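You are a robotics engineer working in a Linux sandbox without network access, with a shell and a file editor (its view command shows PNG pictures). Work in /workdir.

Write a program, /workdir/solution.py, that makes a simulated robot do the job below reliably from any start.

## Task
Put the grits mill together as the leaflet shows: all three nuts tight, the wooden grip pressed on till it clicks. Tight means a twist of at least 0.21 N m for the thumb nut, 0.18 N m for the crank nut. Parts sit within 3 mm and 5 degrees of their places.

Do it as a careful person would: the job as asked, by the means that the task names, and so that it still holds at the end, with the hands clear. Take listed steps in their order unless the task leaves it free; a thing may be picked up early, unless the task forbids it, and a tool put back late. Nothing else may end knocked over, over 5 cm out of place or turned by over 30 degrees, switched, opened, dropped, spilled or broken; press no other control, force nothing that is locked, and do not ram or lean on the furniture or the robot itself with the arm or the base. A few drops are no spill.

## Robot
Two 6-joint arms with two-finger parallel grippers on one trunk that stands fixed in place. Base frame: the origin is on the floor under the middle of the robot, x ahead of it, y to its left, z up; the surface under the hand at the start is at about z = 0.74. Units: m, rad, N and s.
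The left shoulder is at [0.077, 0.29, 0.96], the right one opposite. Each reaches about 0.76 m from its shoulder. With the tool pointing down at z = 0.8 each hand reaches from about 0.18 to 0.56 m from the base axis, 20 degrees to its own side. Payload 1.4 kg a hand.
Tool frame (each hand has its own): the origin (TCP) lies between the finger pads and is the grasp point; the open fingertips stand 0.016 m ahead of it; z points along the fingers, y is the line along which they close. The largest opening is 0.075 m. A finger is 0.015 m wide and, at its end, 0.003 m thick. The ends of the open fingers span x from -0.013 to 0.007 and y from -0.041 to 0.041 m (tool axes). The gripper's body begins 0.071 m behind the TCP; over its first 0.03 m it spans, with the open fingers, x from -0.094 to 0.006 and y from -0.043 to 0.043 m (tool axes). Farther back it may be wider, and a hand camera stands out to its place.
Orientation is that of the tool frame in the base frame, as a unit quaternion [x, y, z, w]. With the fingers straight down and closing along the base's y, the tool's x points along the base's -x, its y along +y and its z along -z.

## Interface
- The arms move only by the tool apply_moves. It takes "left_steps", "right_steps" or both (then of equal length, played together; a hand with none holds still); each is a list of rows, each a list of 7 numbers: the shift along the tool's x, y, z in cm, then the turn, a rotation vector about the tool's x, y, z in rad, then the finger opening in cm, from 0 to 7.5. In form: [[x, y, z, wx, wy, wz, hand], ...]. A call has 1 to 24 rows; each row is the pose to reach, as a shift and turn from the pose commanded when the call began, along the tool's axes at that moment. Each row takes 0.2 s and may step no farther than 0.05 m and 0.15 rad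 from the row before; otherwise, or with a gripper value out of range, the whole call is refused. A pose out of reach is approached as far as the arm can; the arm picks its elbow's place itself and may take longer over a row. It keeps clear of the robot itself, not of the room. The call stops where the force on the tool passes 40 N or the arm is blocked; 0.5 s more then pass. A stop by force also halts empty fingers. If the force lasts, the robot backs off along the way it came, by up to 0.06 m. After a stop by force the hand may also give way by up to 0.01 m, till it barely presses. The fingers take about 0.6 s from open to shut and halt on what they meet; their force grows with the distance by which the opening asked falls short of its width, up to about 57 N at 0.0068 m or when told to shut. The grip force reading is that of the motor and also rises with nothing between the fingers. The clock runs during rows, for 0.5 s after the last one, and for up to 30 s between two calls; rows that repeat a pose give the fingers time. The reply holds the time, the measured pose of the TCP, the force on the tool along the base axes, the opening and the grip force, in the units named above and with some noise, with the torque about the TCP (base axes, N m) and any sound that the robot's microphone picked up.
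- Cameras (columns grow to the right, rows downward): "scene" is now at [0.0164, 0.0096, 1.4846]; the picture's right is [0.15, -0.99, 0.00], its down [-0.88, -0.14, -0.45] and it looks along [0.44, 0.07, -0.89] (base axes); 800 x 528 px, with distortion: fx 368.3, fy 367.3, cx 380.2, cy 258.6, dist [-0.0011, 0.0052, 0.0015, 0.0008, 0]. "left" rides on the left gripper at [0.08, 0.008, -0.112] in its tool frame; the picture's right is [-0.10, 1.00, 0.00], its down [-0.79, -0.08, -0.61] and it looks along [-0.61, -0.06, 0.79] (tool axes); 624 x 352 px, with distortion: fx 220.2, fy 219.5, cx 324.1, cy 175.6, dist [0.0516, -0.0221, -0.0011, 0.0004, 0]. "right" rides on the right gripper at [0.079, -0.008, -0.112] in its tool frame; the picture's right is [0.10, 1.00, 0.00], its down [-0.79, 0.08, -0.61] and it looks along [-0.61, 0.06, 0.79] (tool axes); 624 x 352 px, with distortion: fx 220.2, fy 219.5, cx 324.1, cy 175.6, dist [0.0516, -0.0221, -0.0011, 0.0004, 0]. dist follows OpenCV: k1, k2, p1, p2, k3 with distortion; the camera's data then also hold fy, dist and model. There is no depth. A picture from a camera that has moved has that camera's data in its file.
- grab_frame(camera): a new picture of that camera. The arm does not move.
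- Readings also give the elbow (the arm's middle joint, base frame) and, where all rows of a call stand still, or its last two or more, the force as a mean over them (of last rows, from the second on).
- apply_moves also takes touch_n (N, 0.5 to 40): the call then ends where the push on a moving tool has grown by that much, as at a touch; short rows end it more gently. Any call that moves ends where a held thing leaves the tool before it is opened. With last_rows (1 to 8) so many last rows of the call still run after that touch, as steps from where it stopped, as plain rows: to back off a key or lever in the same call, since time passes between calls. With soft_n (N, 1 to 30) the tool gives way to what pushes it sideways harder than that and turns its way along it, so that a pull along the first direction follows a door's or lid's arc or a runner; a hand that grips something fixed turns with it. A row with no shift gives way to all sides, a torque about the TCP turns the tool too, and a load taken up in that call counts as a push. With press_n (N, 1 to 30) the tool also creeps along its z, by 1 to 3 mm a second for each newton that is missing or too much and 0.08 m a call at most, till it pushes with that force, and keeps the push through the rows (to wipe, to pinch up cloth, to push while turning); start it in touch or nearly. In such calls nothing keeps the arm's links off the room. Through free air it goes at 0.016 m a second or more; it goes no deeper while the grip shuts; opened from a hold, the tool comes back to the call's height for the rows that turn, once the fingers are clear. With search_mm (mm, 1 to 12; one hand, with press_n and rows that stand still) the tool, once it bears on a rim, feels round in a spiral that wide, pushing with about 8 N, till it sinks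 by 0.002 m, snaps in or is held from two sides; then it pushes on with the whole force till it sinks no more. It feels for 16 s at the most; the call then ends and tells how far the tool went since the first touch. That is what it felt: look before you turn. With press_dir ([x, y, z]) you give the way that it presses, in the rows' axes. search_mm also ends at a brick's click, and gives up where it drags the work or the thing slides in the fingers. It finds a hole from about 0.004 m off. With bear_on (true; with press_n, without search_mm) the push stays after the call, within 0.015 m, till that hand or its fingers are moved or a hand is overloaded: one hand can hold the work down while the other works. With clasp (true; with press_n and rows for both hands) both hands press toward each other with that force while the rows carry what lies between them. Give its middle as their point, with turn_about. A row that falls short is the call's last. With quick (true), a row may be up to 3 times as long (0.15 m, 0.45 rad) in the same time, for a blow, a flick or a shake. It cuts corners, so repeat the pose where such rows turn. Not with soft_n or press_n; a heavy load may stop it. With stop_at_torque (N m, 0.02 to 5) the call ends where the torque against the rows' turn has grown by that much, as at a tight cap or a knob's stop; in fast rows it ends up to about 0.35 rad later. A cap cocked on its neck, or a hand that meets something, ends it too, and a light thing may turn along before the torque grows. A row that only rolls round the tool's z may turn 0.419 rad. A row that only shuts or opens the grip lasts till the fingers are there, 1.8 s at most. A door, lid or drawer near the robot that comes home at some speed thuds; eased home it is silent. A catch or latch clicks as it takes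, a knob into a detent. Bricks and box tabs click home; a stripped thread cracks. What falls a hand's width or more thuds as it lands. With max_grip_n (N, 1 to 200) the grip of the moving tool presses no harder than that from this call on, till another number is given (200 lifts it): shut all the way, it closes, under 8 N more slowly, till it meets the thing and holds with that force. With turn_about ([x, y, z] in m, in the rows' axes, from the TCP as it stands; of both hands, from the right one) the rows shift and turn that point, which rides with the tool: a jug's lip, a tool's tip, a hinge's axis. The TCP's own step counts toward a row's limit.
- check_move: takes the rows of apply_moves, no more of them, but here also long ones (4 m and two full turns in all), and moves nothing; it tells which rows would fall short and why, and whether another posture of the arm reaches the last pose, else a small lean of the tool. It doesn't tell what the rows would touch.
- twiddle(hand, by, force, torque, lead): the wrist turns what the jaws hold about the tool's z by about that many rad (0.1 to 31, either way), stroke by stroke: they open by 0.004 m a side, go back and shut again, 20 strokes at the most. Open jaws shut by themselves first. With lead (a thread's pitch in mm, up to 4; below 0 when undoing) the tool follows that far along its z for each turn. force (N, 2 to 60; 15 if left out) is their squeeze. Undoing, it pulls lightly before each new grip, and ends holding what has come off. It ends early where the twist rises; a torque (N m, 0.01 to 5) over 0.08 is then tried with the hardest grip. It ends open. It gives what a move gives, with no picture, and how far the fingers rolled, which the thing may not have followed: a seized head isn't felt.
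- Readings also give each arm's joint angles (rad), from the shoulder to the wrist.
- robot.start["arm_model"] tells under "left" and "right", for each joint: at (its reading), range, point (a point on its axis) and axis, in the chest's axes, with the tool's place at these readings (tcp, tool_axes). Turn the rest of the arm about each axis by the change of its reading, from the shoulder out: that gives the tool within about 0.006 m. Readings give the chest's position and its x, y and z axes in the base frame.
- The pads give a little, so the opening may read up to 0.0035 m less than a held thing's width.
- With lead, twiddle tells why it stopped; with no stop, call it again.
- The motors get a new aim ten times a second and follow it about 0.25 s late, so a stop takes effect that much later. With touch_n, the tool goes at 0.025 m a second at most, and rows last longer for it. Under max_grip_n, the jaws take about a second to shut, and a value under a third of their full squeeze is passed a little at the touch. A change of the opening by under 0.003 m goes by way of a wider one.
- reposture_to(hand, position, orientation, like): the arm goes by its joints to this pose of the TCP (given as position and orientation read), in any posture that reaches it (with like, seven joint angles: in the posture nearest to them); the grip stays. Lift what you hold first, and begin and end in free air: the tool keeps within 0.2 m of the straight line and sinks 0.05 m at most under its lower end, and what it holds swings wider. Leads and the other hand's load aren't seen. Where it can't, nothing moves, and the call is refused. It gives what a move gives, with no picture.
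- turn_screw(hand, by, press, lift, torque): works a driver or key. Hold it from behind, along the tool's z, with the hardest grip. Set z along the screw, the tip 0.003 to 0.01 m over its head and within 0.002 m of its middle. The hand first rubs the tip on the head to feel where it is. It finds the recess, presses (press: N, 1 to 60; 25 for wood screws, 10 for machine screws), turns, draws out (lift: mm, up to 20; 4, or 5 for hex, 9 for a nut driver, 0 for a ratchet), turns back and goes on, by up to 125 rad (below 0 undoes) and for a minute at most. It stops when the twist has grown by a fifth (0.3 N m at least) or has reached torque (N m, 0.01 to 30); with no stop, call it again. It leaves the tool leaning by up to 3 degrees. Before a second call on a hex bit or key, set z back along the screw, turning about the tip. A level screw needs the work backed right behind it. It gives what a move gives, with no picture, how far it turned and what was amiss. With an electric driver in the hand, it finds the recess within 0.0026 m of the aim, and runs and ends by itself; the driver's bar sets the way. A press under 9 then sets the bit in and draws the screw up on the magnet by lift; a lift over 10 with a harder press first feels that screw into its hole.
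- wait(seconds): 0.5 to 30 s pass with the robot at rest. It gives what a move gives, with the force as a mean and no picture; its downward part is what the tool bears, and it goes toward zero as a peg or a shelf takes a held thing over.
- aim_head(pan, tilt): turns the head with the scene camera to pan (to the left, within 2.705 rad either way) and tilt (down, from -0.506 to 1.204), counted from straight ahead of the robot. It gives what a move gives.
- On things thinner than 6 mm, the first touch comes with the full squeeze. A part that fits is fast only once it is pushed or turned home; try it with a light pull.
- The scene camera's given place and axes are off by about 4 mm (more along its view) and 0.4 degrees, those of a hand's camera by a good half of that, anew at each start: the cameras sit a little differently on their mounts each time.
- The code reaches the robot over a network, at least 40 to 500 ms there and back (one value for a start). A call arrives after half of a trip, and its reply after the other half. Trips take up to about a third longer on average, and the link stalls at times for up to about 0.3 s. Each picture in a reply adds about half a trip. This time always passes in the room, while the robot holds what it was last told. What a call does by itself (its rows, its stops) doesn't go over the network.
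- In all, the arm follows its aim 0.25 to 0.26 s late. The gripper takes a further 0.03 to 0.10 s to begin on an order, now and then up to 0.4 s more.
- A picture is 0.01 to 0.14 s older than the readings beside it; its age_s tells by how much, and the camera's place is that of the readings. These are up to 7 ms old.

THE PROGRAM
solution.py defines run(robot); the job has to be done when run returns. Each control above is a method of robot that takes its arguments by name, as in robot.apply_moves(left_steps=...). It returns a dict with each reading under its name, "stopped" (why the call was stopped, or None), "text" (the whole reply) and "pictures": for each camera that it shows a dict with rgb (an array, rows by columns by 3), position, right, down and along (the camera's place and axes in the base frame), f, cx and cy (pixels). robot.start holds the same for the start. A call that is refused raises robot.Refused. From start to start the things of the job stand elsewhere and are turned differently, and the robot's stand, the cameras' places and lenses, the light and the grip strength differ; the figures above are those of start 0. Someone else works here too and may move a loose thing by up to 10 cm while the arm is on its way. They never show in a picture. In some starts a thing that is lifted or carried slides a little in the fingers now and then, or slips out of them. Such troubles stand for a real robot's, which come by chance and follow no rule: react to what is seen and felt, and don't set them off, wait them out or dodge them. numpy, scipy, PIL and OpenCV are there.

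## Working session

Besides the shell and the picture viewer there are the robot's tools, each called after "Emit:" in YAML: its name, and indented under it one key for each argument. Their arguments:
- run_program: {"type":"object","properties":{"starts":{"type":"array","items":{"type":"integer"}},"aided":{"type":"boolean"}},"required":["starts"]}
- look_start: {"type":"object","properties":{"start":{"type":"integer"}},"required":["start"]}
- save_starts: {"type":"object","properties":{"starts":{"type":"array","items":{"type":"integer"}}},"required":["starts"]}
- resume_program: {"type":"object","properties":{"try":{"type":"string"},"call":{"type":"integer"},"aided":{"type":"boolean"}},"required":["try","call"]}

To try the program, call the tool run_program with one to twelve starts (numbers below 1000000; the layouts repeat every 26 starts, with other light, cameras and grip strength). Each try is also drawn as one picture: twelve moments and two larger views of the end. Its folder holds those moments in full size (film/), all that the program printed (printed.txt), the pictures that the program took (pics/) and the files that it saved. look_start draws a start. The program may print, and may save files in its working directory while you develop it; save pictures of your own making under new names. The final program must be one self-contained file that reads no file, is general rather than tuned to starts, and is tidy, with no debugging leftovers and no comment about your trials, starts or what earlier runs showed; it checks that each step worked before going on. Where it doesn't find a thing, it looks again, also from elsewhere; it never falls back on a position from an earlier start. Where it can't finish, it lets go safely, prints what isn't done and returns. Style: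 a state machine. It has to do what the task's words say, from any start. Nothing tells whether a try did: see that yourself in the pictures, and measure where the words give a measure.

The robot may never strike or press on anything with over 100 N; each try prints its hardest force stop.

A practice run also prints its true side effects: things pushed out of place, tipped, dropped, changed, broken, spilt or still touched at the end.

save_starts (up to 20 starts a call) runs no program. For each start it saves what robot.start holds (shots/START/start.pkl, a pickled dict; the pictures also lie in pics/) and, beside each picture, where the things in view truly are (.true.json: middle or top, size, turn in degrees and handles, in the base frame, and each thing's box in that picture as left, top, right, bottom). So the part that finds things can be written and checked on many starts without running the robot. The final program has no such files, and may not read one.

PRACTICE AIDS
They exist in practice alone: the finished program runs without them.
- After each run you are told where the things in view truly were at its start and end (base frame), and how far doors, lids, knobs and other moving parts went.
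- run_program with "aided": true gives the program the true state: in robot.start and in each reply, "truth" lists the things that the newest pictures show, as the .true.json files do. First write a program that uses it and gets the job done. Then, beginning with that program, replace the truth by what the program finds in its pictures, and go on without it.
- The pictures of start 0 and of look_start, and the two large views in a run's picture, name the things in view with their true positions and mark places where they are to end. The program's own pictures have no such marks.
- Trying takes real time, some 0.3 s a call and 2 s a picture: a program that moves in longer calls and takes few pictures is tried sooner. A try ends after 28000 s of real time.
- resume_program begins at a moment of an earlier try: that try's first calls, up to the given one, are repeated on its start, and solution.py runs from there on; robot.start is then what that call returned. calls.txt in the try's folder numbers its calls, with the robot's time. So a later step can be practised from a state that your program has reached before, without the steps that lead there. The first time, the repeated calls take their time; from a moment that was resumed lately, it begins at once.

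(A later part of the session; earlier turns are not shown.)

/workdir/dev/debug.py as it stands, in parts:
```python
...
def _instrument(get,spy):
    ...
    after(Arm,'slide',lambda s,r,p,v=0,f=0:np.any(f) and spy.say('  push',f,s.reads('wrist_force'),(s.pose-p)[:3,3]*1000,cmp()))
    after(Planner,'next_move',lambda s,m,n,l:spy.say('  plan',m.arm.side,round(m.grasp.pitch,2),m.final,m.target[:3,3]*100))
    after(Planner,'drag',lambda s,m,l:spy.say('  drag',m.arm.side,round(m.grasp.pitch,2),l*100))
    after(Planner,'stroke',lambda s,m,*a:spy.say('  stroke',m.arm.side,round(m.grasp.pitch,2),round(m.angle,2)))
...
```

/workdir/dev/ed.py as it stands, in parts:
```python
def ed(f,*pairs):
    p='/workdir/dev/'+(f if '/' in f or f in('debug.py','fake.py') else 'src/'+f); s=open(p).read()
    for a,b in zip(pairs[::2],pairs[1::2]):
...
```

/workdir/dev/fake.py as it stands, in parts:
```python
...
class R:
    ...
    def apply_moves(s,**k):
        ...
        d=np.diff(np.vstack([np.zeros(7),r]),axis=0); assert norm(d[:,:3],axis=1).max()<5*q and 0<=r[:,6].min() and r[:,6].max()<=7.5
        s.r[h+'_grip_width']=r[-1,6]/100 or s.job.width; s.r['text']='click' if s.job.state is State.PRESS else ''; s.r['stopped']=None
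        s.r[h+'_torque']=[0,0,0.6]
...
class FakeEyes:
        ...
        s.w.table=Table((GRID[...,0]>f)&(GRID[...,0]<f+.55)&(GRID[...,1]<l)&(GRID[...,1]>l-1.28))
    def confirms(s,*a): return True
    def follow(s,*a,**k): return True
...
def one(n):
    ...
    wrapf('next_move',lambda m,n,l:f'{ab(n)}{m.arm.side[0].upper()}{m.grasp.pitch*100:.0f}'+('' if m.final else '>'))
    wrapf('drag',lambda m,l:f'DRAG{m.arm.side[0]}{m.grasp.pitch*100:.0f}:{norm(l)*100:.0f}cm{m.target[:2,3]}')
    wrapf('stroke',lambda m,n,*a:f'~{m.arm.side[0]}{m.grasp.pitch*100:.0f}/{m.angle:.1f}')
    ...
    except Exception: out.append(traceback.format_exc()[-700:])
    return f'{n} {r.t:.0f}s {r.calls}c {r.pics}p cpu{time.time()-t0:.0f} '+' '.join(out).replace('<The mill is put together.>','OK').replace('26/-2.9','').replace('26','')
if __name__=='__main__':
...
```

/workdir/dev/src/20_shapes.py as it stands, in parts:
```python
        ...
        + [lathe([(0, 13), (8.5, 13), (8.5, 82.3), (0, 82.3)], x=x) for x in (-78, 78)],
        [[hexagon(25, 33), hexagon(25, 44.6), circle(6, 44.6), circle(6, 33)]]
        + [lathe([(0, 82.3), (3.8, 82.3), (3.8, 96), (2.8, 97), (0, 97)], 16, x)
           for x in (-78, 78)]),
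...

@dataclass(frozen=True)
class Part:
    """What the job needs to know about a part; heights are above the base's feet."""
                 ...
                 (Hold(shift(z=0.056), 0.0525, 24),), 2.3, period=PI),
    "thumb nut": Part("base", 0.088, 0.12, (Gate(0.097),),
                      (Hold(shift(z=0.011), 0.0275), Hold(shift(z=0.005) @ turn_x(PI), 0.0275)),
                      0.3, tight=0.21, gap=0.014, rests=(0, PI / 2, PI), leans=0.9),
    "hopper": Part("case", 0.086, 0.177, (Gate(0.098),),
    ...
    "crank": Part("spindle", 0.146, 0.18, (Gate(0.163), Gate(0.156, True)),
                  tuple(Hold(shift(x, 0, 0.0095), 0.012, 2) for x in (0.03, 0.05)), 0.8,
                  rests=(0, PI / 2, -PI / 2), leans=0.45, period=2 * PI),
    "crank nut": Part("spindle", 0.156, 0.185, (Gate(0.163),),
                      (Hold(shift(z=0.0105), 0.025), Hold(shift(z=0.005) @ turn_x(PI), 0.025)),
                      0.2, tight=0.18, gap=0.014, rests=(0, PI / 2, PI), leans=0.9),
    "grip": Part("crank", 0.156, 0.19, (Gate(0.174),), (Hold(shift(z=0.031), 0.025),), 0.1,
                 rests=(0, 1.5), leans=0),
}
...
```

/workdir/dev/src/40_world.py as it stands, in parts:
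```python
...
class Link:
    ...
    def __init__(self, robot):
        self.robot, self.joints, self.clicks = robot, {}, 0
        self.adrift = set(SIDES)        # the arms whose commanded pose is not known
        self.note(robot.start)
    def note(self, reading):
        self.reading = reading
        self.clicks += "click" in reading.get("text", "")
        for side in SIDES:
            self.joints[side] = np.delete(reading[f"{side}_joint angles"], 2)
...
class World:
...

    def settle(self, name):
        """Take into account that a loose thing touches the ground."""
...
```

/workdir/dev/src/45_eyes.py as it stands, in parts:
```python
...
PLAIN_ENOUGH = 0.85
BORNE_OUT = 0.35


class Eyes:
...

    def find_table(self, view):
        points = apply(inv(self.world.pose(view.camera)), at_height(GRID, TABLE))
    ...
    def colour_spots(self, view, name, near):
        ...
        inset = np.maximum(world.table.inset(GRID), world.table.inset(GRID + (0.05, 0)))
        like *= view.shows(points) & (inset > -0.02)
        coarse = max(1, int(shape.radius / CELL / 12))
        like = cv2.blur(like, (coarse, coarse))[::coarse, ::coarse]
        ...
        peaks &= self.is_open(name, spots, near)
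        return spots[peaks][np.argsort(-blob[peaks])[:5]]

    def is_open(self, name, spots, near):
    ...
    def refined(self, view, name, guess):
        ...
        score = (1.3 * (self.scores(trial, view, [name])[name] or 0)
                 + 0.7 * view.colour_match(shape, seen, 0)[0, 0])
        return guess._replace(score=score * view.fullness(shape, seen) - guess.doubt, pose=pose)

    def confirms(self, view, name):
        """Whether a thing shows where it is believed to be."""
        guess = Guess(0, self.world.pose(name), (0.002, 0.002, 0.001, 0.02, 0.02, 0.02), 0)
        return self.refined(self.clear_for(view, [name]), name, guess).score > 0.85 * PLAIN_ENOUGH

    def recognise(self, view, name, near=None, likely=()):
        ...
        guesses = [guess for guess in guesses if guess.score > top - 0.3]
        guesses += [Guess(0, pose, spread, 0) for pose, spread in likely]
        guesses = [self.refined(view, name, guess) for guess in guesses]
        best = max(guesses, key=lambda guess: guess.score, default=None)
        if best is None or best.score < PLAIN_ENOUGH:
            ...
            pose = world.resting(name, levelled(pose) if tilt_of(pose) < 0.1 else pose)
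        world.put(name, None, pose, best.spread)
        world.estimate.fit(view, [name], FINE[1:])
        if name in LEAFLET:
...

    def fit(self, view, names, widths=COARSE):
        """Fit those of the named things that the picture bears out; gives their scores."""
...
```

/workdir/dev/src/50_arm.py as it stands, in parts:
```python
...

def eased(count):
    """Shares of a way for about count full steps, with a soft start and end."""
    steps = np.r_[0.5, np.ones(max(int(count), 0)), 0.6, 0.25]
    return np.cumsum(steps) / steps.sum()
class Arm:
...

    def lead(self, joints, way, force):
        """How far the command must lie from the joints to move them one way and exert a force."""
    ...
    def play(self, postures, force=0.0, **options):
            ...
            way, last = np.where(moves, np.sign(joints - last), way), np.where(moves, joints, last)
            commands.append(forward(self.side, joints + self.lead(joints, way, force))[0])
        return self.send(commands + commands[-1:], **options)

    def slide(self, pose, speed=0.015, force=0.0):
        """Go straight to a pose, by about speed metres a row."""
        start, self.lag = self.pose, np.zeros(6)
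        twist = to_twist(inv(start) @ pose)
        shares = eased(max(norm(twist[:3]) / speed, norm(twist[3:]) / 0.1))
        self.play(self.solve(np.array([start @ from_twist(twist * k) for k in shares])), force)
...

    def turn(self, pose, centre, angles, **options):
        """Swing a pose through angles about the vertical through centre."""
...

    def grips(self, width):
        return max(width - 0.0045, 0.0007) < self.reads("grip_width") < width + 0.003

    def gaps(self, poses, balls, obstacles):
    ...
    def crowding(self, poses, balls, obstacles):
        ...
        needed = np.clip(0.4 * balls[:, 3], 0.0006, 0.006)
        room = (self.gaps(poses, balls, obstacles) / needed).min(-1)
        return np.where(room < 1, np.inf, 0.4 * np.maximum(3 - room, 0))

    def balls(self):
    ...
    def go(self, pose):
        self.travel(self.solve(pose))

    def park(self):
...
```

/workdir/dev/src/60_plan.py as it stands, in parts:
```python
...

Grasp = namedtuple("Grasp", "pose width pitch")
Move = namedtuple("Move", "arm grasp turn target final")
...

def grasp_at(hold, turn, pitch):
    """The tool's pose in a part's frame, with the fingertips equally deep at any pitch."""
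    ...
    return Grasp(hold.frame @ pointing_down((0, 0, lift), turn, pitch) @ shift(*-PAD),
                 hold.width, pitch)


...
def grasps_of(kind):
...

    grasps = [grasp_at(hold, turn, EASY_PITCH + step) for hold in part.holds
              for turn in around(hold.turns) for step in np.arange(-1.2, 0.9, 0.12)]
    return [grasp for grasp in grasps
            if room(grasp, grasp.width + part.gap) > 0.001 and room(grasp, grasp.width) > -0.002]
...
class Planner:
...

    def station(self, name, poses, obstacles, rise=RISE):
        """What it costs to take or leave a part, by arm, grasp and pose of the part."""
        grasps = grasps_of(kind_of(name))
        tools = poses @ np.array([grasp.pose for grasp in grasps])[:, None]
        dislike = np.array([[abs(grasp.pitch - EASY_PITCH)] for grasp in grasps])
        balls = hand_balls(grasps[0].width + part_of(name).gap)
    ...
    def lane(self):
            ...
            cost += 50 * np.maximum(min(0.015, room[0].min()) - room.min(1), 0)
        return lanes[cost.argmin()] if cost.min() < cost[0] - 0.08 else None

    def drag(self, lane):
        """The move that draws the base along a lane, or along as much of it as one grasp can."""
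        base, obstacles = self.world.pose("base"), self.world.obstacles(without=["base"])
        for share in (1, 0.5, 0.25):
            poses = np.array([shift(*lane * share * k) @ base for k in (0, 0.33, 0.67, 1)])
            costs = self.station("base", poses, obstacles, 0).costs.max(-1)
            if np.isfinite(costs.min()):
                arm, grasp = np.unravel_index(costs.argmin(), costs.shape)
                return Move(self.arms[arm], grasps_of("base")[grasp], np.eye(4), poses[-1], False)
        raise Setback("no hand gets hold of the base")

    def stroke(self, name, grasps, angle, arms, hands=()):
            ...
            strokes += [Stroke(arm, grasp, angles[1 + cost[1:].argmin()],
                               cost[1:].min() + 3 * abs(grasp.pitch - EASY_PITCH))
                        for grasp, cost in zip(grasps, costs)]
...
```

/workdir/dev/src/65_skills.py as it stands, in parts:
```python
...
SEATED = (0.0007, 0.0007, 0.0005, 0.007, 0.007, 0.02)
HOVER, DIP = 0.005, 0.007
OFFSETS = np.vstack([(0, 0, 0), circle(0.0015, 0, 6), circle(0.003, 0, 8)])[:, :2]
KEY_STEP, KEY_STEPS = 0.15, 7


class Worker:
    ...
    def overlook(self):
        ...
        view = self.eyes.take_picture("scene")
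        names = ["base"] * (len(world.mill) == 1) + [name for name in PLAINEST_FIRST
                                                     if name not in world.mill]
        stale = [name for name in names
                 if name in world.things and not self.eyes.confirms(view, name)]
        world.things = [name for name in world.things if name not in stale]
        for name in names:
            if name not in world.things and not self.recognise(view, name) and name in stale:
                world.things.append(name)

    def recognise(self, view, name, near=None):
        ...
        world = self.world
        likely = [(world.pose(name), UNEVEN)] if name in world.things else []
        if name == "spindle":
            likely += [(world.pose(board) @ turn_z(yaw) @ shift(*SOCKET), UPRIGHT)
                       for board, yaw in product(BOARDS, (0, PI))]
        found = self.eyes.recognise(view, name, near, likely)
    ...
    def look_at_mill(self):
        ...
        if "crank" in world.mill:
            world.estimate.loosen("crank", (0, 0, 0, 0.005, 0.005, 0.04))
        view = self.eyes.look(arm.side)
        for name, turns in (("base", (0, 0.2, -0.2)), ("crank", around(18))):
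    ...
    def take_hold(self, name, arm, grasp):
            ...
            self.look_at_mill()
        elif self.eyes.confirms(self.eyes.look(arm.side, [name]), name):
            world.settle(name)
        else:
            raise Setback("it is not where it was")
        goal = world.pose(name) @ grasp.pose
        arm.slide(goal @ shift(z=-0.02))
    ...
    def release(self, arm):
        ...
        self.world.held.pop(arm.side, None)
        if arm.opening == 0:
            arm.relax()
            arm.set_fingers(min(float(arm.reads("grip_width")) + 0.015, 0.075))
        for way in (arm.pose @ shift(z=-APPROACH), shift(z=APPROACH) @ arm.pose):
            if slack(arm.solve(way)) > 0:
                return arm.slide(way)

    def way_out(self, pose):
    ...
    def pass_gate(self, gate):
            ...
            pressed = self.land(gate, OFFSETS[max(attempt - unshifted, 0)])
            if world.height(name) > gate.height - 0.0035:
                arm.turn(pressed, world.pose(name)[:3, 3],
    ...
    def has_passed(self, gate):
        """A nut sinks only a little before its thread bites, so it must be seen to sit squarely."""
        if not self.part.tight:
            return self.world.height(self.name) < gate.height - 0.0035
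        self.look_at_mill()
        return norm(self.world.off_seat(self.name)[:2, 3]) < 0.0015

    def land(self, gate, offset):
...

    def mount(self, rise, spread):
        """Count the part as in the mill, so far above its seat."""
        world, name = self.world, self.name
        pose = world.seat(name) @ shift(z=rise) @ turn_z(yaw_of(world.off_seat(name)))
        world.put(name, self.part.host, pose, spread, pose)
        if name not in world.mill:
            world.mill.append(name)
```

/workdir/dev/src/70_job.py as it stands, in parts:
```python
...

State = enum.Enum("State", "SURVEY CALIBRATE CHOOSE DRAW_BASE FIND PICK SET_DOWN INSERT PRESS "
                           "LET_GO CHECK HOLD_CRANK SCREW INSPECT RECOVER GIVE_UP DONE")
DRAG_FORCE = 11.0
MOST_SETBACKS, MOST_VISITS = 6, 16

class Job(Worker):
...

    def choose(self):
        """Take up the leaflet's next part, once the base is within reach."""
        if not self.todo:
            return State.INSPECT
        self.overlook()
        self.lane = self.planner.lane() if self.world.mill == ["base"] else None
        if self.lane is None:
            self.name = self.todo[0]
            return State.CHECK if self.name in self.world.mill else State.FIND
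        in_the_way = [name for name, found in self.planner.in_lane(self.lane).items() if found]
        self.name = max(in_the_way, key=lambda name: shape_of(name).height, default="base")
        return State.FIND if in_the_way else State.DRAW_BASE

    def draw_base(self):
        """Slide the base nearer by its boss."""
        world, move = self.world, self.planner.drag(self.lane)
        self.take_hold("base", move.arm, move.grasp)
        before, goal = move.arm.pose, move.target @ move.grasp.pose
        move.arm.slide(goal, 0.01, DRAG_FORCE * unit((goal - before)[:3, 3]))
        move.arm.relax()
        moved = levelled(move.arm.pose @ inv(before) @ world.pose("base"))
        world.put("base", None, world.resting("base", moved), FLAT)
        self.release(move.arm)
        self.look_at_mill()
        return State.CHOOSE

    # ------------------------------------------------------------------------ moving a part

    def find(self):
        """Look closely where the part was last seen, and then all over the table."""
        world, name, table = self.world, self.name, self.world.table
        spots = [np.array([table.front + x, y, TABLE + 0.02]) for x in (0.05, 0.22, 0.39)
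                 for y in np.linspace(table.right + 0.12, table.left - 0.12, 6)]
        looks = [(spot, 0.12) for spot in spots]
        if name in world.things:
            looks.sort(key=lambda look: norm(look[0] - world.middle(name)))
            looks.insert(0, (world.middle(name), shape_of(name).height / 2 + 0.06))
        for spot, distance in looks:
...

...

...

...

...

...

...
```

View /workdir/v/a.png

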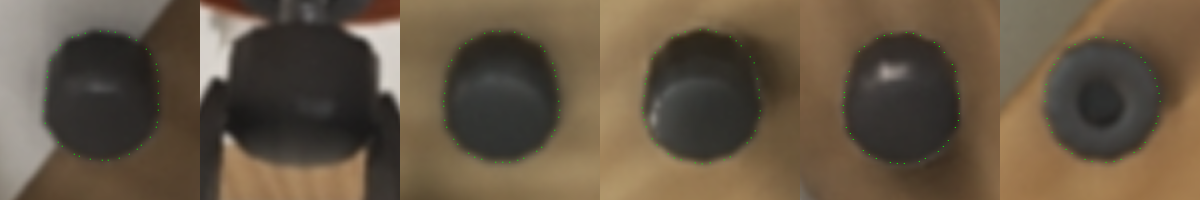

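```bash
cd /workdir/dev; python - <<'P'
from rp import *
r=Replay('018_start42'); j,v=r.upto(scenes(r)[2]); e=j.eyes; name='runner stone'; t=j.world.table
print(t.front,t.left,t.right,t.back[::40,0],v.white); vv=e.clear_for(v,[name]); print(e.colour_spots(vv,name,None))
g=e.rough_guess(vv,name,np.array([.232,.043]),np.eye(4),FLAT,0); print(g.score,e.refined(vv,name,g).score)
a=overlay(j,vv,[]); b=np.dstack([v.likeness('sand'),v.likeness('wood'),v.likeness('grey')])*255
save(cv2.resize(np.hstack([a,b.astype(np.uint8)]),None,fx=.75,fy=.75,interpolation=cv2.INTER_AREA))
P
```

```text
0.19800000000000006 0.5920000000000012 -0.712 [0.946 0.946 0.946 0.658 0.658 0.666 0.946 0.946] [ 0.062 -0.125  5.016]
[[ 0.598  0.068]
 [ 0.898 -0.348]
 [ 0.586 -0.128]
 [ 0.53   0.588]
 [ 0.874 -0.628]]
1.3831474931390435 1.5350153725178726
```

View /workdir/v/a.png

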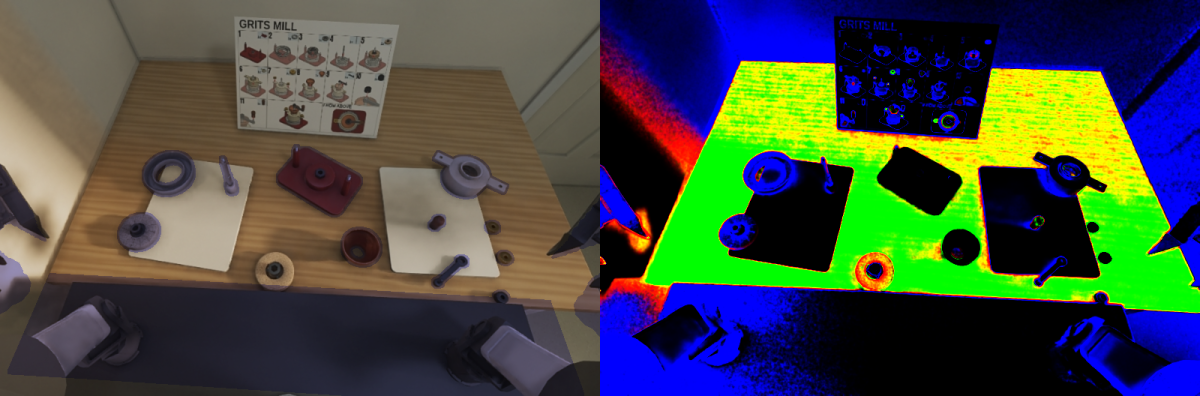

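```bash
cd /workdir; for s in 28 29 30 31 33 34 35 41 42 44; do echo -n "$s: "; dev/o.sh 018_start$s 130 | grep -A2 -E "^ hold base" | head -7 | grep -E "hold|released" | sed -E 's/hold base ([0-9.]{4})[0-9]* ([0-9.]+) .* (e\[.*\]).*/w\1 f\2 \3/; s/released (e\[.*\]).*/-> \1;/' | tr '\n' ' '; echo; done
```

```text
28:  w26.0 f50.0 e[10 -4 1]  -> e[13 -5 -3];  w25.9 f50.3 e[11 -3 0]  -> e[12 -1 -3]; 
29:  w25.8 f55.6 e[-1 4 0]  -> e[2 5 -3];  w25.7 f55.8 e[-0 3 -1]  -> e[2 2 -3]; 
30:  w26.0 f50.2 e[-1 6 1]  -> e[3 7 -3];  w25.7 f49.9 e[-1 4 0]  -> e[2 6 -3]; 
31:  w25.6 f55.0 e[3 -4 -0]  w25.9 f55.0 e[4 -3 -0]  -> e[8 -4 -3]; 
33:  w25.9 f50.1 e[13 3 -1]  w25.9 f49.8 e[13 2 -1]  -> e[15 1 -3]; 
34:  w25.8 f55.3 e[-1 3 1]  -> e[-7 -1 -3]; 
35:  w25.9 f58.2 e[2 1 1]  -> e[3 2 -3];  w25.9 f58.0 e[2 1 2]  -> e[6 1 -3]; 
41:  w26.0 f57.8 e[1 4 -0]  -> e[2 8 -3];  w26.0 f58.2 e[1 4 -0]  -> e[1 8 -3]; 
42:  w26.0 f54.9 e[-3 2 1]  -> e[-1 3 -3]; 
44:  w25.7 f50.2 e[-3 -1 1]  w25.8 f49.8 e[-3 -1 -0]  -> e[-1 2 -3]; 
```

```bash
cd /workdir/dev; python - <<'P'
from ed import ed
ed('20_shapes.py',
'''        [[hexagon(25, 33), hexagon(25, 44.6), circle(6, 44.6), circle(6, 33)]]
''','''        [[hexagon(25, 33), hexagon(25, 44.6), circle(6, 44.6), circle(6, 33)],
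         lathe([(0, 0), (5, 0), (5, 5), (0, 5)], 6)]
''',
'''@dataclass(frozen=True)
class Part:''','''def from_all_sides(top, side, bottom, width):
    """Holds across a small round part, at these heights for a hand from its top, side or bottom."""
    return tuple(Hold(shift(z=z) @ turn_y(angle), width, turns)
                 for z, angle, turns in ((top, 0, 1), (side, PI / 2, 2), (bottom, PI, 1)))


@dataclass(frozen=True)
class Part:''',
'''    "thumb nut": Part("base", 0.088, 0.12, (Gate(0.097),),
                      (Hold(shift(z=0.011), 0.0275), Hold(shift(z=0.005) @ turn_x(PI), 0.0275)),
''','''    "thumb nut": Part("base", 0.088, 0.12, (Gate(0.097),),
                      from_all_sides(0.011, 0.01, 0.005, 0.0275),
''',
'''                      (Hold(shift(z=0.0105), 0.025), Hold(shift(z=0.005) @ turn_x(PI), 0.025)),
''','''                      from_all_sides(0.0105, 0.008, 0.005, 0.025),
''',
'''    "grip": Part("crank", 0.156, 0.19, (Gate(0.174),), (Hold(shift(z=0.031), 0.025),), 0.1,
                 rests=(0, 1.5), leans=0),''','''    "grip": Part("crank", 0.156, 0.19, (Gate(0.174),), from_all_sides(0.031, 0.03, 0.028, 0.025),
                 0.1, rests=(0, 1.5, PI), leans=0),''',
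'for x in (0.03, 0.05))','for x in (0.025, 0.05))')
ed('40_world.py',
'''        self.robot, self.joints, self.clicks = robot, {}, 0
''','''        self.robot, self.joints, self.clicked = robot, {}, False
''',
'''        self.clicks += "click" in reading.get("text", "")
''','''        sounds = reading.get("text", "").partition("heard:")[2]
        self.clicked = (self.clicked or "click" in sounds or "snap" in sounds) and "pop" not in sounds
''',
'''    def settle(self, name):''','''    def hovering(self, name, pose):
        """How far a tilted thing is from touching what would have to prop it up."""
        points = apply(pose, shape_of(name).points)
        ground = self.ground(name, points)
        gaps = [(points[:, 2] - level)[ground == level].min() for level in np.unique(ground)]
        askew = min(abs(tilt_of(pose) - abs(rest)) for rest in part_of(name).rests)
        return min(2 * shape_of(name).radius * askew, np.ptp(gaps) or np.inf)

    def settle(self, name):''')
ed('45_eyes.py',
'''BORNE_OUT = 0.35
''','''BORNE_OUT = 0.35
FARTHEST = 0.8
''',
'''(inset > -0.02)
''','''(inset > -0.02) & (GRID[..., 0] < FARTHEST)
''',
'''        return spots[peaks][np.argsort(-blob[peaks])[:5]]
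''','''        simple = len(part_of(name).rests) == 1 and not part_of(name).period
        return spots[peaks][np.argsort(-blob[peaks])[:14 if simple else 5]]
''',
'''                 + 0.7 * view.colour_match(shape, seen, 0)[0, 0])
''','''                 + 0.7 * view.colour_match(shape, seen, 0)[0, 0])
        if guess.spread is UNEVEN:
            score -= 40 * np.clip(self.world.hovering(name, pose) - 0.002, 0, 0.004)
''',
'''        guesses += [Guess(0, pose, spread, 0) for pose, spread in likely]
        guesses = [self.refined(view, name, guess) for guess in guesses]
''','''        guesses = [self.refined(view, name, guess) for guess in [*guesses, *likely]]
''',
'''        world.put(name, None, pose, best.spread)
''','''        if name in world.mill and abs(wrap(yaw_of(pose) - yaw_of(world.pose(name)))) > PI / 2:
            pose = pose @ turn_z(PI)
        if name == "crank nut" and self.is_reversed(view, pose):
            pose = pose @ shift(z=shape_of(name).height) @ turn_x(PI)
        world.put(name, None, pose, best.spread)
''',
'''    def fit(self, view, names, widths=COARSE):''','''    def is_reversed(self, view, pose):
        """Whether the crank nut's dark hole shows where its cap should, or the other way round."""
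        seen = inv(self.world.pose(view.camera)) @ pose
        facing_away = unit(seen[:3, 3]) @ seen[:3, 2]
        rings = [circle(radius, 0.016 * (facing_away < 0)) for radius in (0.002, 0.008)]
        middle, rim = view.sample(view.tones, view.project(apply(seen, rings)))[..., 2]
        hole = np.median(middle) < np.quantile(rim, 0.35) - 0.13
        return abs(facing_away) > 0.5 and norm(seen[:3, 3]) < 0.35 and hole != (facing_away > 0)

    def fit(self, view, names, widths=COARSE):''')
ed('50_arm.py',
'''            commands.append(forward(self.side, joints + self.lead(joints, way, force))[0])
''','''            led = np.clip(joints + self.lead(joints, way, force), JOINT_LOW + 0.015, JOINT_HIGH - 0.015)
            commands.append(forward(self.side, led)[0])
''',
'''    def lead(self, joints''','''    def reachable(self, pose):
        """A pose, leant about the fingers as little as it takes to come within reach."""
        axis = turn_z(bearing(self.side, pose[:3, 3]))[:3, 1] @ pose[:3, :3]
        for lean in sorted(np.linspace(-0.4, 0.4, 81), key=abs):
            leant = pose @ from_twist(np.r_[0, 0, 0, lean * axis])
            if slack(self.solve(leant)) > 0.02:
                return leant
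        return pose

    def lead(self, joints''',
'''        start, self.lag = self.pose, np.zeros(6)
        twist = to_twist(inv(start) @ pose)
''','''        start, self.lag = self.pose, np.zeros(6)
        twist = to_twist(inv(start) @ self.reachable(pose))
''',
'''        self.travel(self.solve(pose))
''','''        self.travel(self.solve(self.reachable(pose)))
''',
'''    def turn(self, pose''','''    def haul(self, way):
        """Draw a heavy thing along, easing its weight and pulling harder where the hand lags."""
        start, pull = self.pose, 9.0
        legs = int(norm(way) / 0.025) + 1
        for leg in range(1, legs + 3):
            stop = shift(*way * min(leg / legs, 1)) @ start
            self.slide(stop, 0.008, pull * unit(way) + (0, 0, 5))
            behind = (stop - self.pose)[:3, 3] @ unit(way)
            pull = np.clip(pull + 150 * behind, 0, 20)
            if leg >= legs and behind < 0.008:
                break

    def turn(self, pose''',
'''        room = (self.gaps(poses, balls, obstacles) / needed).min(-1)
        return np.where(room < 1, np.inf, 0.4 * np.maximum(3 - room, 0))
''','''        gaps = self.gaps(poses, balls, obstacles)
        room, close = (gaps / needed).min(-1), np.clip(1 - gaps / 0.008, 0, 1).sum(-1)
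        sight = self.gaps(poses, LINE_OF_SIGHT, obstacles).min(-1)
        cost = 0.4 * np.maximum(3 - room, 0) + 0.08 * close + 1.5 * (sight < 0)
        return np.where(room < 1, np.inf, cost)
''',
'''

def eased(''','''LINE_OF_SIGHT = np.linspace((0.07, 0, -0.096, 0.022), (0.025, 0, -0.022, 0.012), 7)


def eased(''')
ed('60_plan.py',
'"pose width pitch")','"pose width dislike")',
'''def grasp_at(hold, turn, pitch):''','''def grasp_at(hold, turn, pitch, dislike=0.0):''',
'''                 hold.width, pitch)
''','''                 hold.width, dislike + abs(pitch - EASY_PITCH))
''',
'''    grasps = [grasp_at(hold, turn, EASY_PITCH + step) for hold in part.holds
              for turn in around(hold.turns) for step in np.arange(-1.2, 0.9, 0.12)]
''','''    grasps = [grasp_at(hold, turn, EASY_PITCH + step, 0.8 * (hold is not part.holds[0]))
              for hold in part.holds for turn in around(hold.turns)
              for step in (np.arange(-1.2, 0.9, 0.12) if hold.frame[2, 2] ** 2 > 0.5
                           else np.arange(-0.6, 0.3, 0.2))]
''',
'''    def station(self, name, poses, obstacles, rise=RISE):''','''    def station(self, name, poses, obstacles, rise=RISE, grasps=None):''',
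'''        grasps = grasps_of(kind_of(name))
        tools''','''        grasps = grasps or grasps_of(kind_of(name))
        tools''',
'''[[abs(grasp.pitch - EASY_PITCH)] for''','''[[grasp.dislike] for''',
'''3 * abs(grasp.pitch - EASY_PITCH))''','''3 * grasp.dislike)''',
'''        return lanes[cost.argmin()] if cost.min() < cost[0] - 0.08 else None
''','''        best = lanes[cost.argmin()]
        return best if norm(best) > 0.035 and cost.min() < cost[0] - 0.08 else None
''',
'''        base, obstacles = self.world.pose("base"), self.world.obstacles(without=["base"])
        for share in (1, 0.5, 0.25):
            poses = np.array([shift(*lane * share * k) @ base for k in (0, 0.33, 0.67, 1)])
            costs = self.station("base", poses, obstacles, 0).costs.max(-1)
            if np.isfinite(costs.min()):
                arm, grasp = np.unravel_index(costs.argmin(), costs.shape)
                return Move(self.arms[arm], grasps_of("base")[grasp], np.eye(4), poses[-1], False)
        raise Setback("no hand gets hold of the base")
''','''        pose, obstacles = self.world.pose(name), self.world.obstacles(without=[name])
        for share in (1, 0.5, 0.25):
            poses = np.array([shift(*way * share * k) @ pose for k in (0, 0.33, 0.67, 1)])
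            costs = self.station(name, poses, obstacles, 0, grasps).costs.max(-1)
            if np.isfinite(costs.min()):
                arm, grasp = np.unravel_index(costs.argmin(), costs.shape)
                return Move(self.arms[arm], grasps[grasp], np.eye(4), poses[-1], False)
        raise Setback(f"no hand has room to move the {name}")
''',
'''    def drag(self, lane):
        """The move that draws the base along a lane, or along as much of it as one grasp can."""
''','''    def shove(self, name, grasps, way):
        """The move that takes a thing a level way, or as much of it as one grasp can."""
''')
ed('65_skills.py',
'''        names = ["base"] * (len(world.mill) == 1) + [name for name in PLAINEST_FIRST
                                                     if name not in world.mill]
        stale = [name for name in names
                 if name in world.things and not self.eyes.confirms(view, name)]
        world.things = [name for name in world.things if name not in stale]
        for name in names:
            if name not in world.things and not self.recognise(view, name) and name in stale:
                world.things.append(name)
''','''        names = ["base"] + [name for name in PLAINEST_FIRST if name not in world.mill]
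        stale = [name for name in names if name in world.things and self.eyes.misses(view, name)]
        stale += world.mill[1:] * ("base" in stale)
        world.things = [name for name in world.things if name not in stale]
        for name in names:
            if name not in world.things and not self.recognise(view, name) and name in stale:
                world.things.append(name)
            world.things += [name for name in world.mill if name not in world.things]
''',
'''        likely = [(world.pose(name), UNEVEN)] if name in world.things else []
''','''        likely = [Guess(0, world.pose(name), UNEVEN, 0.03)] if name in world.things else []
''',
'''            likely += [(world.pose(board) @ turn_z(yaw) @ shift(*SOCKET), UPRIGHT)
''','''            likely += [Guess(0, world.pose(board) @ turn_z(yaw) @ shift(*SOCKET), UPRIGHT, -0.25)
''',
'''        elif self.eyes.confirms(self.eyes.look(arm.side, [name]), name):
            world.settle(name)
        else:
            raise Setback("it is not where it was")
''','''        elif self.eyes.misses(self.eyes.look(arm.side, [name]), name):
            raise Setback("it is not where it was")
        else:
            world.settle(name)
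''',
'''            world.estimate.loosen("crank", (0, 0, 0, 0.005, 0.005, 0.04))
''','''            world.estimate.loosen("crank", (0, 0, 0, 0.005, 0.03, 0.05))
''',
'''        if arm.opening == 0:
            arm.relax()
            arm.set_fingers(min(float(arm.reads("grip_width")) + 0.015, 0.075))
        for way in (arm.pose @ shift(z=-APPROACH), shift(z=APPROACH) @ arm.pose):
            if slack(arm.solve(way)) > 0:
                return arm.slide(way)
''','''        if arm.opening == 0:
            if not arm.is_empty():
                arm.relax()
            arm.set_fingers(min(float(arm.reads("grip_width")) + 0.015, 0.075))
        arm.slide(arm.pose @ shift(z=-APPROACH))
''',
'''        """A nut sinks only a little before its thread bites, so it must be seen to sit squarely."""
        if not self.part.tight:
            return self.world.height(self.name) < gate.height - 0.0035
        self.look_at_mill()
        return norm(self.world.off_seat(self.name)[:2, 3]) < 0.0015
''','''        """Whether the part has sunk in. A nut sinks too little, so it must be seen to sit squarely."""
        world, name = self.world, self.name
        if self.part.tight:
            self.look_at_mill()
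            return norm(world.off_seat(name)[:2, 3]) < 0.0015
        if gate.keyed and world.height(name) < gate.height - SUNK:
            self.arm.slide(self.over_seat(gate.height - 2 * DIP), 0.004)
            return world.height(name) < gate.height - 2 * SUNK
        return world.height(name) < gate.height - SUNK
''',
'''world.height(name) > gate.height - 0.0035''','''world.height(name) > gate.height - SUNK''',
'HOVER, DIP = 0.005, 0.007','HOVER, DIP, SUNK = 0.005, 0.007, 0.0035',
'''    def mount(self, rise, spread):
        """Count the part as in the mill, so far above its seat."""
        world, name = self.world, self.name
        pose = world.seat(name) @ shift(z=rise) @ turn_z(yaw_of(world.off_seat(name)))
        world.put(name, self.part.host, pose, spread, pose)
''','''    def mount(self, name, rise, spread, droop=0.0):
        """Count a part as in the mill, so far above its seat."""
        world = self.world
        pose = (world.seat(name) @ shift(z=rise) @ turn_z(yaw_of(world.off_seat(name)))
                @ turn_y(droop))
        world.put(name, part_of(name).host, pose, spread, pose)
''')
ed('45_eyes.py',
'''    def confirms(self, view, name):
        """Whether a thing shows where it is believed to be."""
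        guess = Guess(0, self.world.pose(name), (0.002, 0.002, 0.001, 0.02, 0.02, 0.02), 0)
        return self.refined(self.clear_for(view, [name]), name, guess).score > 0.85 * PLAIN_ENOUGH
''','''    def misses(self, view, name):
        """Whether a thing's place is in plain sight, and the thing does not show there."""
        view = self.clear_for(view, [name])
        guess = Guess(0, self.world.pose(name), (0.002, 0.002, 0.001, 0.02, 0.02, 0.02), 0)
        share = view.fullness(shape_of(name), self.seen(view, name))
        return share > 0.6 and self.refined(view, name, guess).score < 0.85 * PLAIN_ENOUGH * share
''')
s=open('src/70_job.py').read()
def swap(a,b,new):
    global s
    i=s.index(a); k=s.index(b,i); s=s[:i]+new+s[k:]
swap('State = enum','MOST_SETBACKS','''State = enum.Enum("State", "SURVEY CALIBRATE CHOOSE SEARCH DRAW_BASE FIND TOPPLE PICK SET_DOWN "
                           "INSERT PRESS LET_GO CHECK HOLD_CRANK SCREW INSPECT RECOVER GIVE_UP DONE")
DROOP = 0.13                # how the crank hangs till its nut is tight
OUTER_PARTS = ["pan", "case", "thumb nut 1", "thumb nut 2", "hopper", "crank", "crank nut", "grip"]
''')
swap('    def choose','    # ------------------------------------------------------------------------ moving','''    def choose(self):
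        """Take up the leaflet's next part, once all are found and the base is within reach."""
        if not self.todo:
            return State.INSPECT
        world, self.lane = self.world, None
        self.overlook()
        missing = [name for name in self.todo if name not in world.things]
        if missing:
            self.name = missing[0]
            return State.SEARCH
        if world.mill == ["base"] and self.visits["base", State.DRAW_BASE] < 5:
            self.lane = self.planner.lane()
        if self.lane is None:
            self.name = self.todo[0]
            return State.CHECK if self.name in world.mill else State.FIND
        in_the_way = [name for name, found in self.planner.in_lane(self.lane).items() if found]
        self.name = max(in_the_way, key=lambda name: shape_of(name).height, default="base")
        return State.FIND if in_the_way else State.DRAW_BASE

    def search(self):
        """Look over the table with the hands, from where the part was last seen outward."""
        world, name, table = self.world, self.name, self.world.table
        spots = [np.array([table.front + x, y, TABLE + 0.02]) for x in (0.05, 0.22, 0.39)
                 for y in np.linspace(table.right + 0.12, table.left - 0.12, 6)]
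        if name in world.things:
            spots.sort(key=lambda spot: norm(spot - world.middle(name)))
        for spot in spots:
            view = self.look_at(spot, 0.12, self.arms, SIDEWAYS[self.setbacks[name] % 3])
            if view and self.recognise(view, name, spot):
                return State.CHOOSE
        self.setbacks[name] += 1
        raise Setback("it is nowhere to be seen")

    def draw_base(self):
        """Slide the base nearer by its boss."""
        world = self.world
        arm, grasp, _, target, _ = self.planner.shove("base", grasps_of("base"), self.lane)
        self.take_hold("base", arm, grasp)
        in_hand = inv(arm.pose) @ world.pose("base")
        arm.haul((target - world.pose("base"))[:3, 3] * (1, 1, 0))
        self.check_grip()
        world.put("base", None, world.resting("base", levelled(arm.pose @ in_hand)), FLAT)
        self.release(arm)
        self.look_at_mill()
        return State.CHOOSE

''')
swap('    def find','    def pick','''    def find(self):
        """Look closely at the part."""
        world, name = self.world, self.name
        spot = world.middle(name)
        view = self.look_at(spot, shape_of(name).height / 2 + 0.06, self.arms,
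                            SIDEWAYS[self.setbacks[name] % 3])
        if not (view and self.recognise(view, name, spot)):
            return State.SEARCH
        if norm(world.middle(name) - spot) > 0.05:
            return State.FIND
        return State.TOPPLE if name == "crank" and tilt_of(world.pose(name)) > 1 else State.PICK

    def topple(self):
        """Tip a crank that lies on its side back onto its face, by the rim of its hub."""
        pose = self.world.pose("crank")
        face = unit(pose[:3, 2] * (1, 1, 0))
        rim = Hold(inv(pose) @ shift(*pose[:3, 3] + 0.024 * face + (0, 0, 0.012)), 0.002)
        arm, grasp, _, target, _ = self.planner.shove(
            "crank", [grasp_at(rim, yaw, EASY_PITCH) for yaw in YAWS], -0.036 * face)
        self.use(arm)
        arm.opening = grasp.width
        arm.go(pose @ grasp.pose @ shift(z=-APPROACH))
        if arm.reach(pose @ grasp.pose):
            arm.slide(target @ grasp.pose, 0.004)
        self.release(arm)
        return State.FIND

''')
swap('    def press','    # ------------------------------------------------------------------------ the nuts','''    def press(self):
        """Push the grip on, harder each time, till it clicks."""
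        home = self.over_seat(self.part.seat - 0.002)
        for force in (0, 4, 8, 12, 16, 22):
            self.arm.slide(home, 0.004, (0, 0, -force))
            if self.link.clicked:
                return State.LET_GO
        raise Setback("it does not click")

    def let_go(self):
        """Leave the part in the mill."""
        self.mount(self.name, max(self.world.off_seat(self.name)[2, 3], 0), UNCHECKED)
        self.release(self.arm)
        return State.CHECK

    def check(self):
        """See that the part sits in its place, from other sides too if it seems not to."""
        world, name = self.world, self.name
        rise = world.off_seat(name)[2, 3]
        for aside in SIDEWAYS:
            self.mount(name, rise, UNCHECKED, DROOP / 2 * (name == "crank"))
            if aside or norm(self.arm.pose[:3, 3] - world.middle(name)) > 0.15:
                view = self.look_at(world.middle(name), 0.09, self.arms, aside)
            else:
                view = self.look_at_mill()
            if view and self.sits(view, name, 0.011 if self.part.tight else 0.0028):
                break
        else:
            world.mill.remove(name)
            self.tightened.discard(name)
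            raise Setback("it does not sit in its place")
        if self.part.tight and not (name in self.tightened and self.sits(view, name, 0.0028)):
            self.tightened.discard(name)
            return State.HOLD_CRANK if name == "crank nut" else State.SCREW
        self.mount(name, 0, SEATED, DROOP * (name == "crank"))
        self.todo.remove(name)
        return State.CHOOSE

    def sits(self, view, name, most_rise):
        off = self.world.off_seat(name)
        most_tilt = 0.087 + DROOP * (name == "crank" and "crank nut" in self.todo)
        return ((view.scores.get(name) or 0) > BORNE_OUT and norm(off[:2, 3]) < 0.003
                and off[2, 3] < most_rise and tilt_of(off) < most_tilt)

''')
swap('        self.mount(0, UNCHECKED)','    def recover','''        self.mount(name, 0, UNCHECKED)
        self.release(arm)
        if self.holder:
            self.mount("crank", 0, SEATED)
            self.release(self.holder)
            self.holder = None
        return State.CHECK

    # ------------------------------------------------------------------------ the end

    def inspect(self):
        """See from several sides that the parts still sit in their places, and stand back."""
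        world, self.todo = self.world, list(OUTER_PARTS)
        for aside, arm in product(SIDEWAYS, self.arms):
            if self.todo and self.look_at(world.middle(self.todo[-1]), 0.1, [arm], aside):
                view = self.look_at_mill()
                self.todo = [name for name in self.todo if not self.sits(view, name, 0.0028)]
        self.use(None)
        print(f"Not seen in place: {', '.join(self.todo)}" if self.todo else "The mill is together.")
        return State.DONE

''')
s=s.replace('''        world, self.todo = self.world, list(OUTER_PARTS)''','''        world, unseen = self.world, OUTER_PARTS''').replace('''if self.todo and self.look_at(world.middle(self.todo[-1])''','''if unseen and self.look_at(world.middle(unseen[-1])''').replace('''self.todo = [name for name in self.todo if not self.sits''','''unseen = [name for name in unseen if not self.sits''').replace('''{', '.join(self.todo)}" if self.todo else''','''{', '.join(unseen)}" if unseen else''')
s=s.replace('''if arm.held and arm.reads("grip_width") > 0.0007:''','''if arm.held and not arm.is_empty():''').replace('''self.arm.held and self.arm.reads("grip_width") > 0.0007''','''self.arm.held and not self.arm.is_empty()''')
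s=s.replace('''        arm, part = self.arm, self.part
        arm.go(''','''        arm, part, self.link.clicked = self.arm, self.part, False
        arm.go(''')
open('src/70_job.py','w').write(s)
ed('65_skills.py','KEY_STEP, KEY_STEPS = 0.15, 7\n','KEY_STEP, KEY_STEPS = 0.15, 7\nSIDEWAYS = (0.0, 0.7, -0.7)\n')
ed('50_arm.py','''    def grips(self, width):
        return max(width - 0.0045, 0.0007) < self.reads("grip_width") < width + 0.003
''','''    def is_empty(self):
        return self.reads("grip_width") < 0.0007

    def grips(self, width):
        return width - 0.0045 < self.reads("grip_width") < width + 0.003 and not self.is_empty()
''')
s=open('debug.py').read().replace('m.grasp.pitch','m.grasp.dislike').replace("after(Planner,'drag',lambda s,m,l:","after(Planner,'shove',lambda s,m,n,g,l:"); open('debug.py','w').write(s)
s=open('fake.py').read().replace('m.grasp.pitch','m.grasp.dislike').replace("wrapf('drag',lambda m,l:","wrapf('shove',lambda m,n,g,l:").replace('def confirms(s,*a): return True','def misses(s,*a): return False').replace("'click' if","'heard: snap' if").replace('is put together','is together').replace(".replace('26/-2.9','').replace('26','')",".replace('0/-2.9','').replace('L0','L').replace('R0','R')").replace("H{m.grasp.dislike}","H{m.grasp.dislike:.1f}"); open('fake.py','w').write(s)
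P
cd ..; dev/build.sh; OMP_NUM_THREADS=1 timeout 570 python dev/fake.py 1 4 6 11 12 16 20 15
```

```text
1 573s 253c 79p cpu242 crkR104> DRAGr0:10cm[ 0.37 -0.07] panL beeL speL12 rueR12 caeR12 th1R ~r <thumb nut 2: no grasp brings the thumb nut 2 on> <thumb nut 2: no grasp brings the thumb nut 2 on> <thumb nut 2: no grasp brings the thumb nut 2 on> <thumb nut 2: no grasp brings the thumb nut 2 on> <thumb nut 2: no grasp brings the thumb nut 2 on> <thumb nut 2: no grasp brings the thumb nut 2 on> <thumb nut 2: no grasp brings the thumb nut 2 on> <Not done: thumb nut 2, hopper, crank, crank nut, grip>
4 947s 431c 129p cpu54 th1R>(9s) th2L12>(6s) DRAGl0:12cm[0.38 0.08] panL beeL36 speL rueL12 caeR24 th1L12 ~l th2L ~l horL12 crkR12 crtR24 ~l H0.8/0.0 ~l grpR100 OK
6 820s 361c 108p cpu260 panL beeL12 speL rueL12 caeR24 th1R12 ~r th2L48 ~l0/-2.4 horL crkR12 crtR24 ~l H0.8/0.0 ~l <grip: no grasp brings the grip on> <grip: no grasp brings the grip on> <grip: no grasp brings the grip on> <grip: no grasp brings the grip on> <grip: no grasp brings the grip on> <grip: no grasp brings the grip on> <grip: no grasp brings the grip on> <Not done: grip>
11 446s 185c 55p cpu211 panL beeL36 speL rueR60 caeR24 <thumb nut 1: no grasp brings the thumb nut 1 on> <thumb nut 1: no grasp brings the thumb nut 1 on> <thumb nut 1: no grasp brings the thumb nut 1 on> <thumb nut 1: no grasp brings the thumb nut 1 on> <thumb nut 1: no grasp brings the thumb nut 1 on> <thumb nut 1: no grasp brings the thumb nut 1 on> <thumb nut 1: no grasp brings the thumb nut 1 on> <Not done: thumb nut 1, thumb nut 2, hopper, crank, crank nut, grip>
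12 883s 391c 107p cpu73 panL36 beeL36 speL12 rueR36 caeR36 th1R100>(30s) th1L84 ~r0/-2.6 th2R12 ~r0/-2.6 horR48 crkR crtR ~r H1.0/-2.6 ~r0/-2.4 ~r H1.0/0.0 ~r0/-2.2 grpR12 OK
16 1013s 457c 134p cpu108 horR>(17s) DRAGr0:12cm[ 0.37 -0.07] panL beeL12 speL12 rueL48 caeR12 th1R12 ~l0/-2.6 th2R12 ~r horR crkR24 crtR164>(24s) crtL84 ~r H1.0/-2.6 ~r0/-2.1 ~r H1.0/-0.5 ~l12/-0.5 ~r H1.0/0.0 ~r grpR OK
20 933s 424c 129p cpu52 DRAGl0:5cm[0.36 0.09] panL beeL36 speL rueL12 caeR24 th1L24 ~l th2L12 ~r horR24 crkL crtL ~l H1.0/1.3 ~r12/1.3 ~l H1.0/0.0 ~l grpR84 OK
15 869s 392c 109p cpu37 DRAGl0:7cm[0.39 0.09] panL beeL speL12 rueL36 caeR36 th1R60 ~l th2L24 ~l horR24 crkL36(4s) crtL36 ~l H1.0/-1.3 ~l12/-1.3 ~l H1.0/0.0 ~l0/-2.6 grpR12 OK
```

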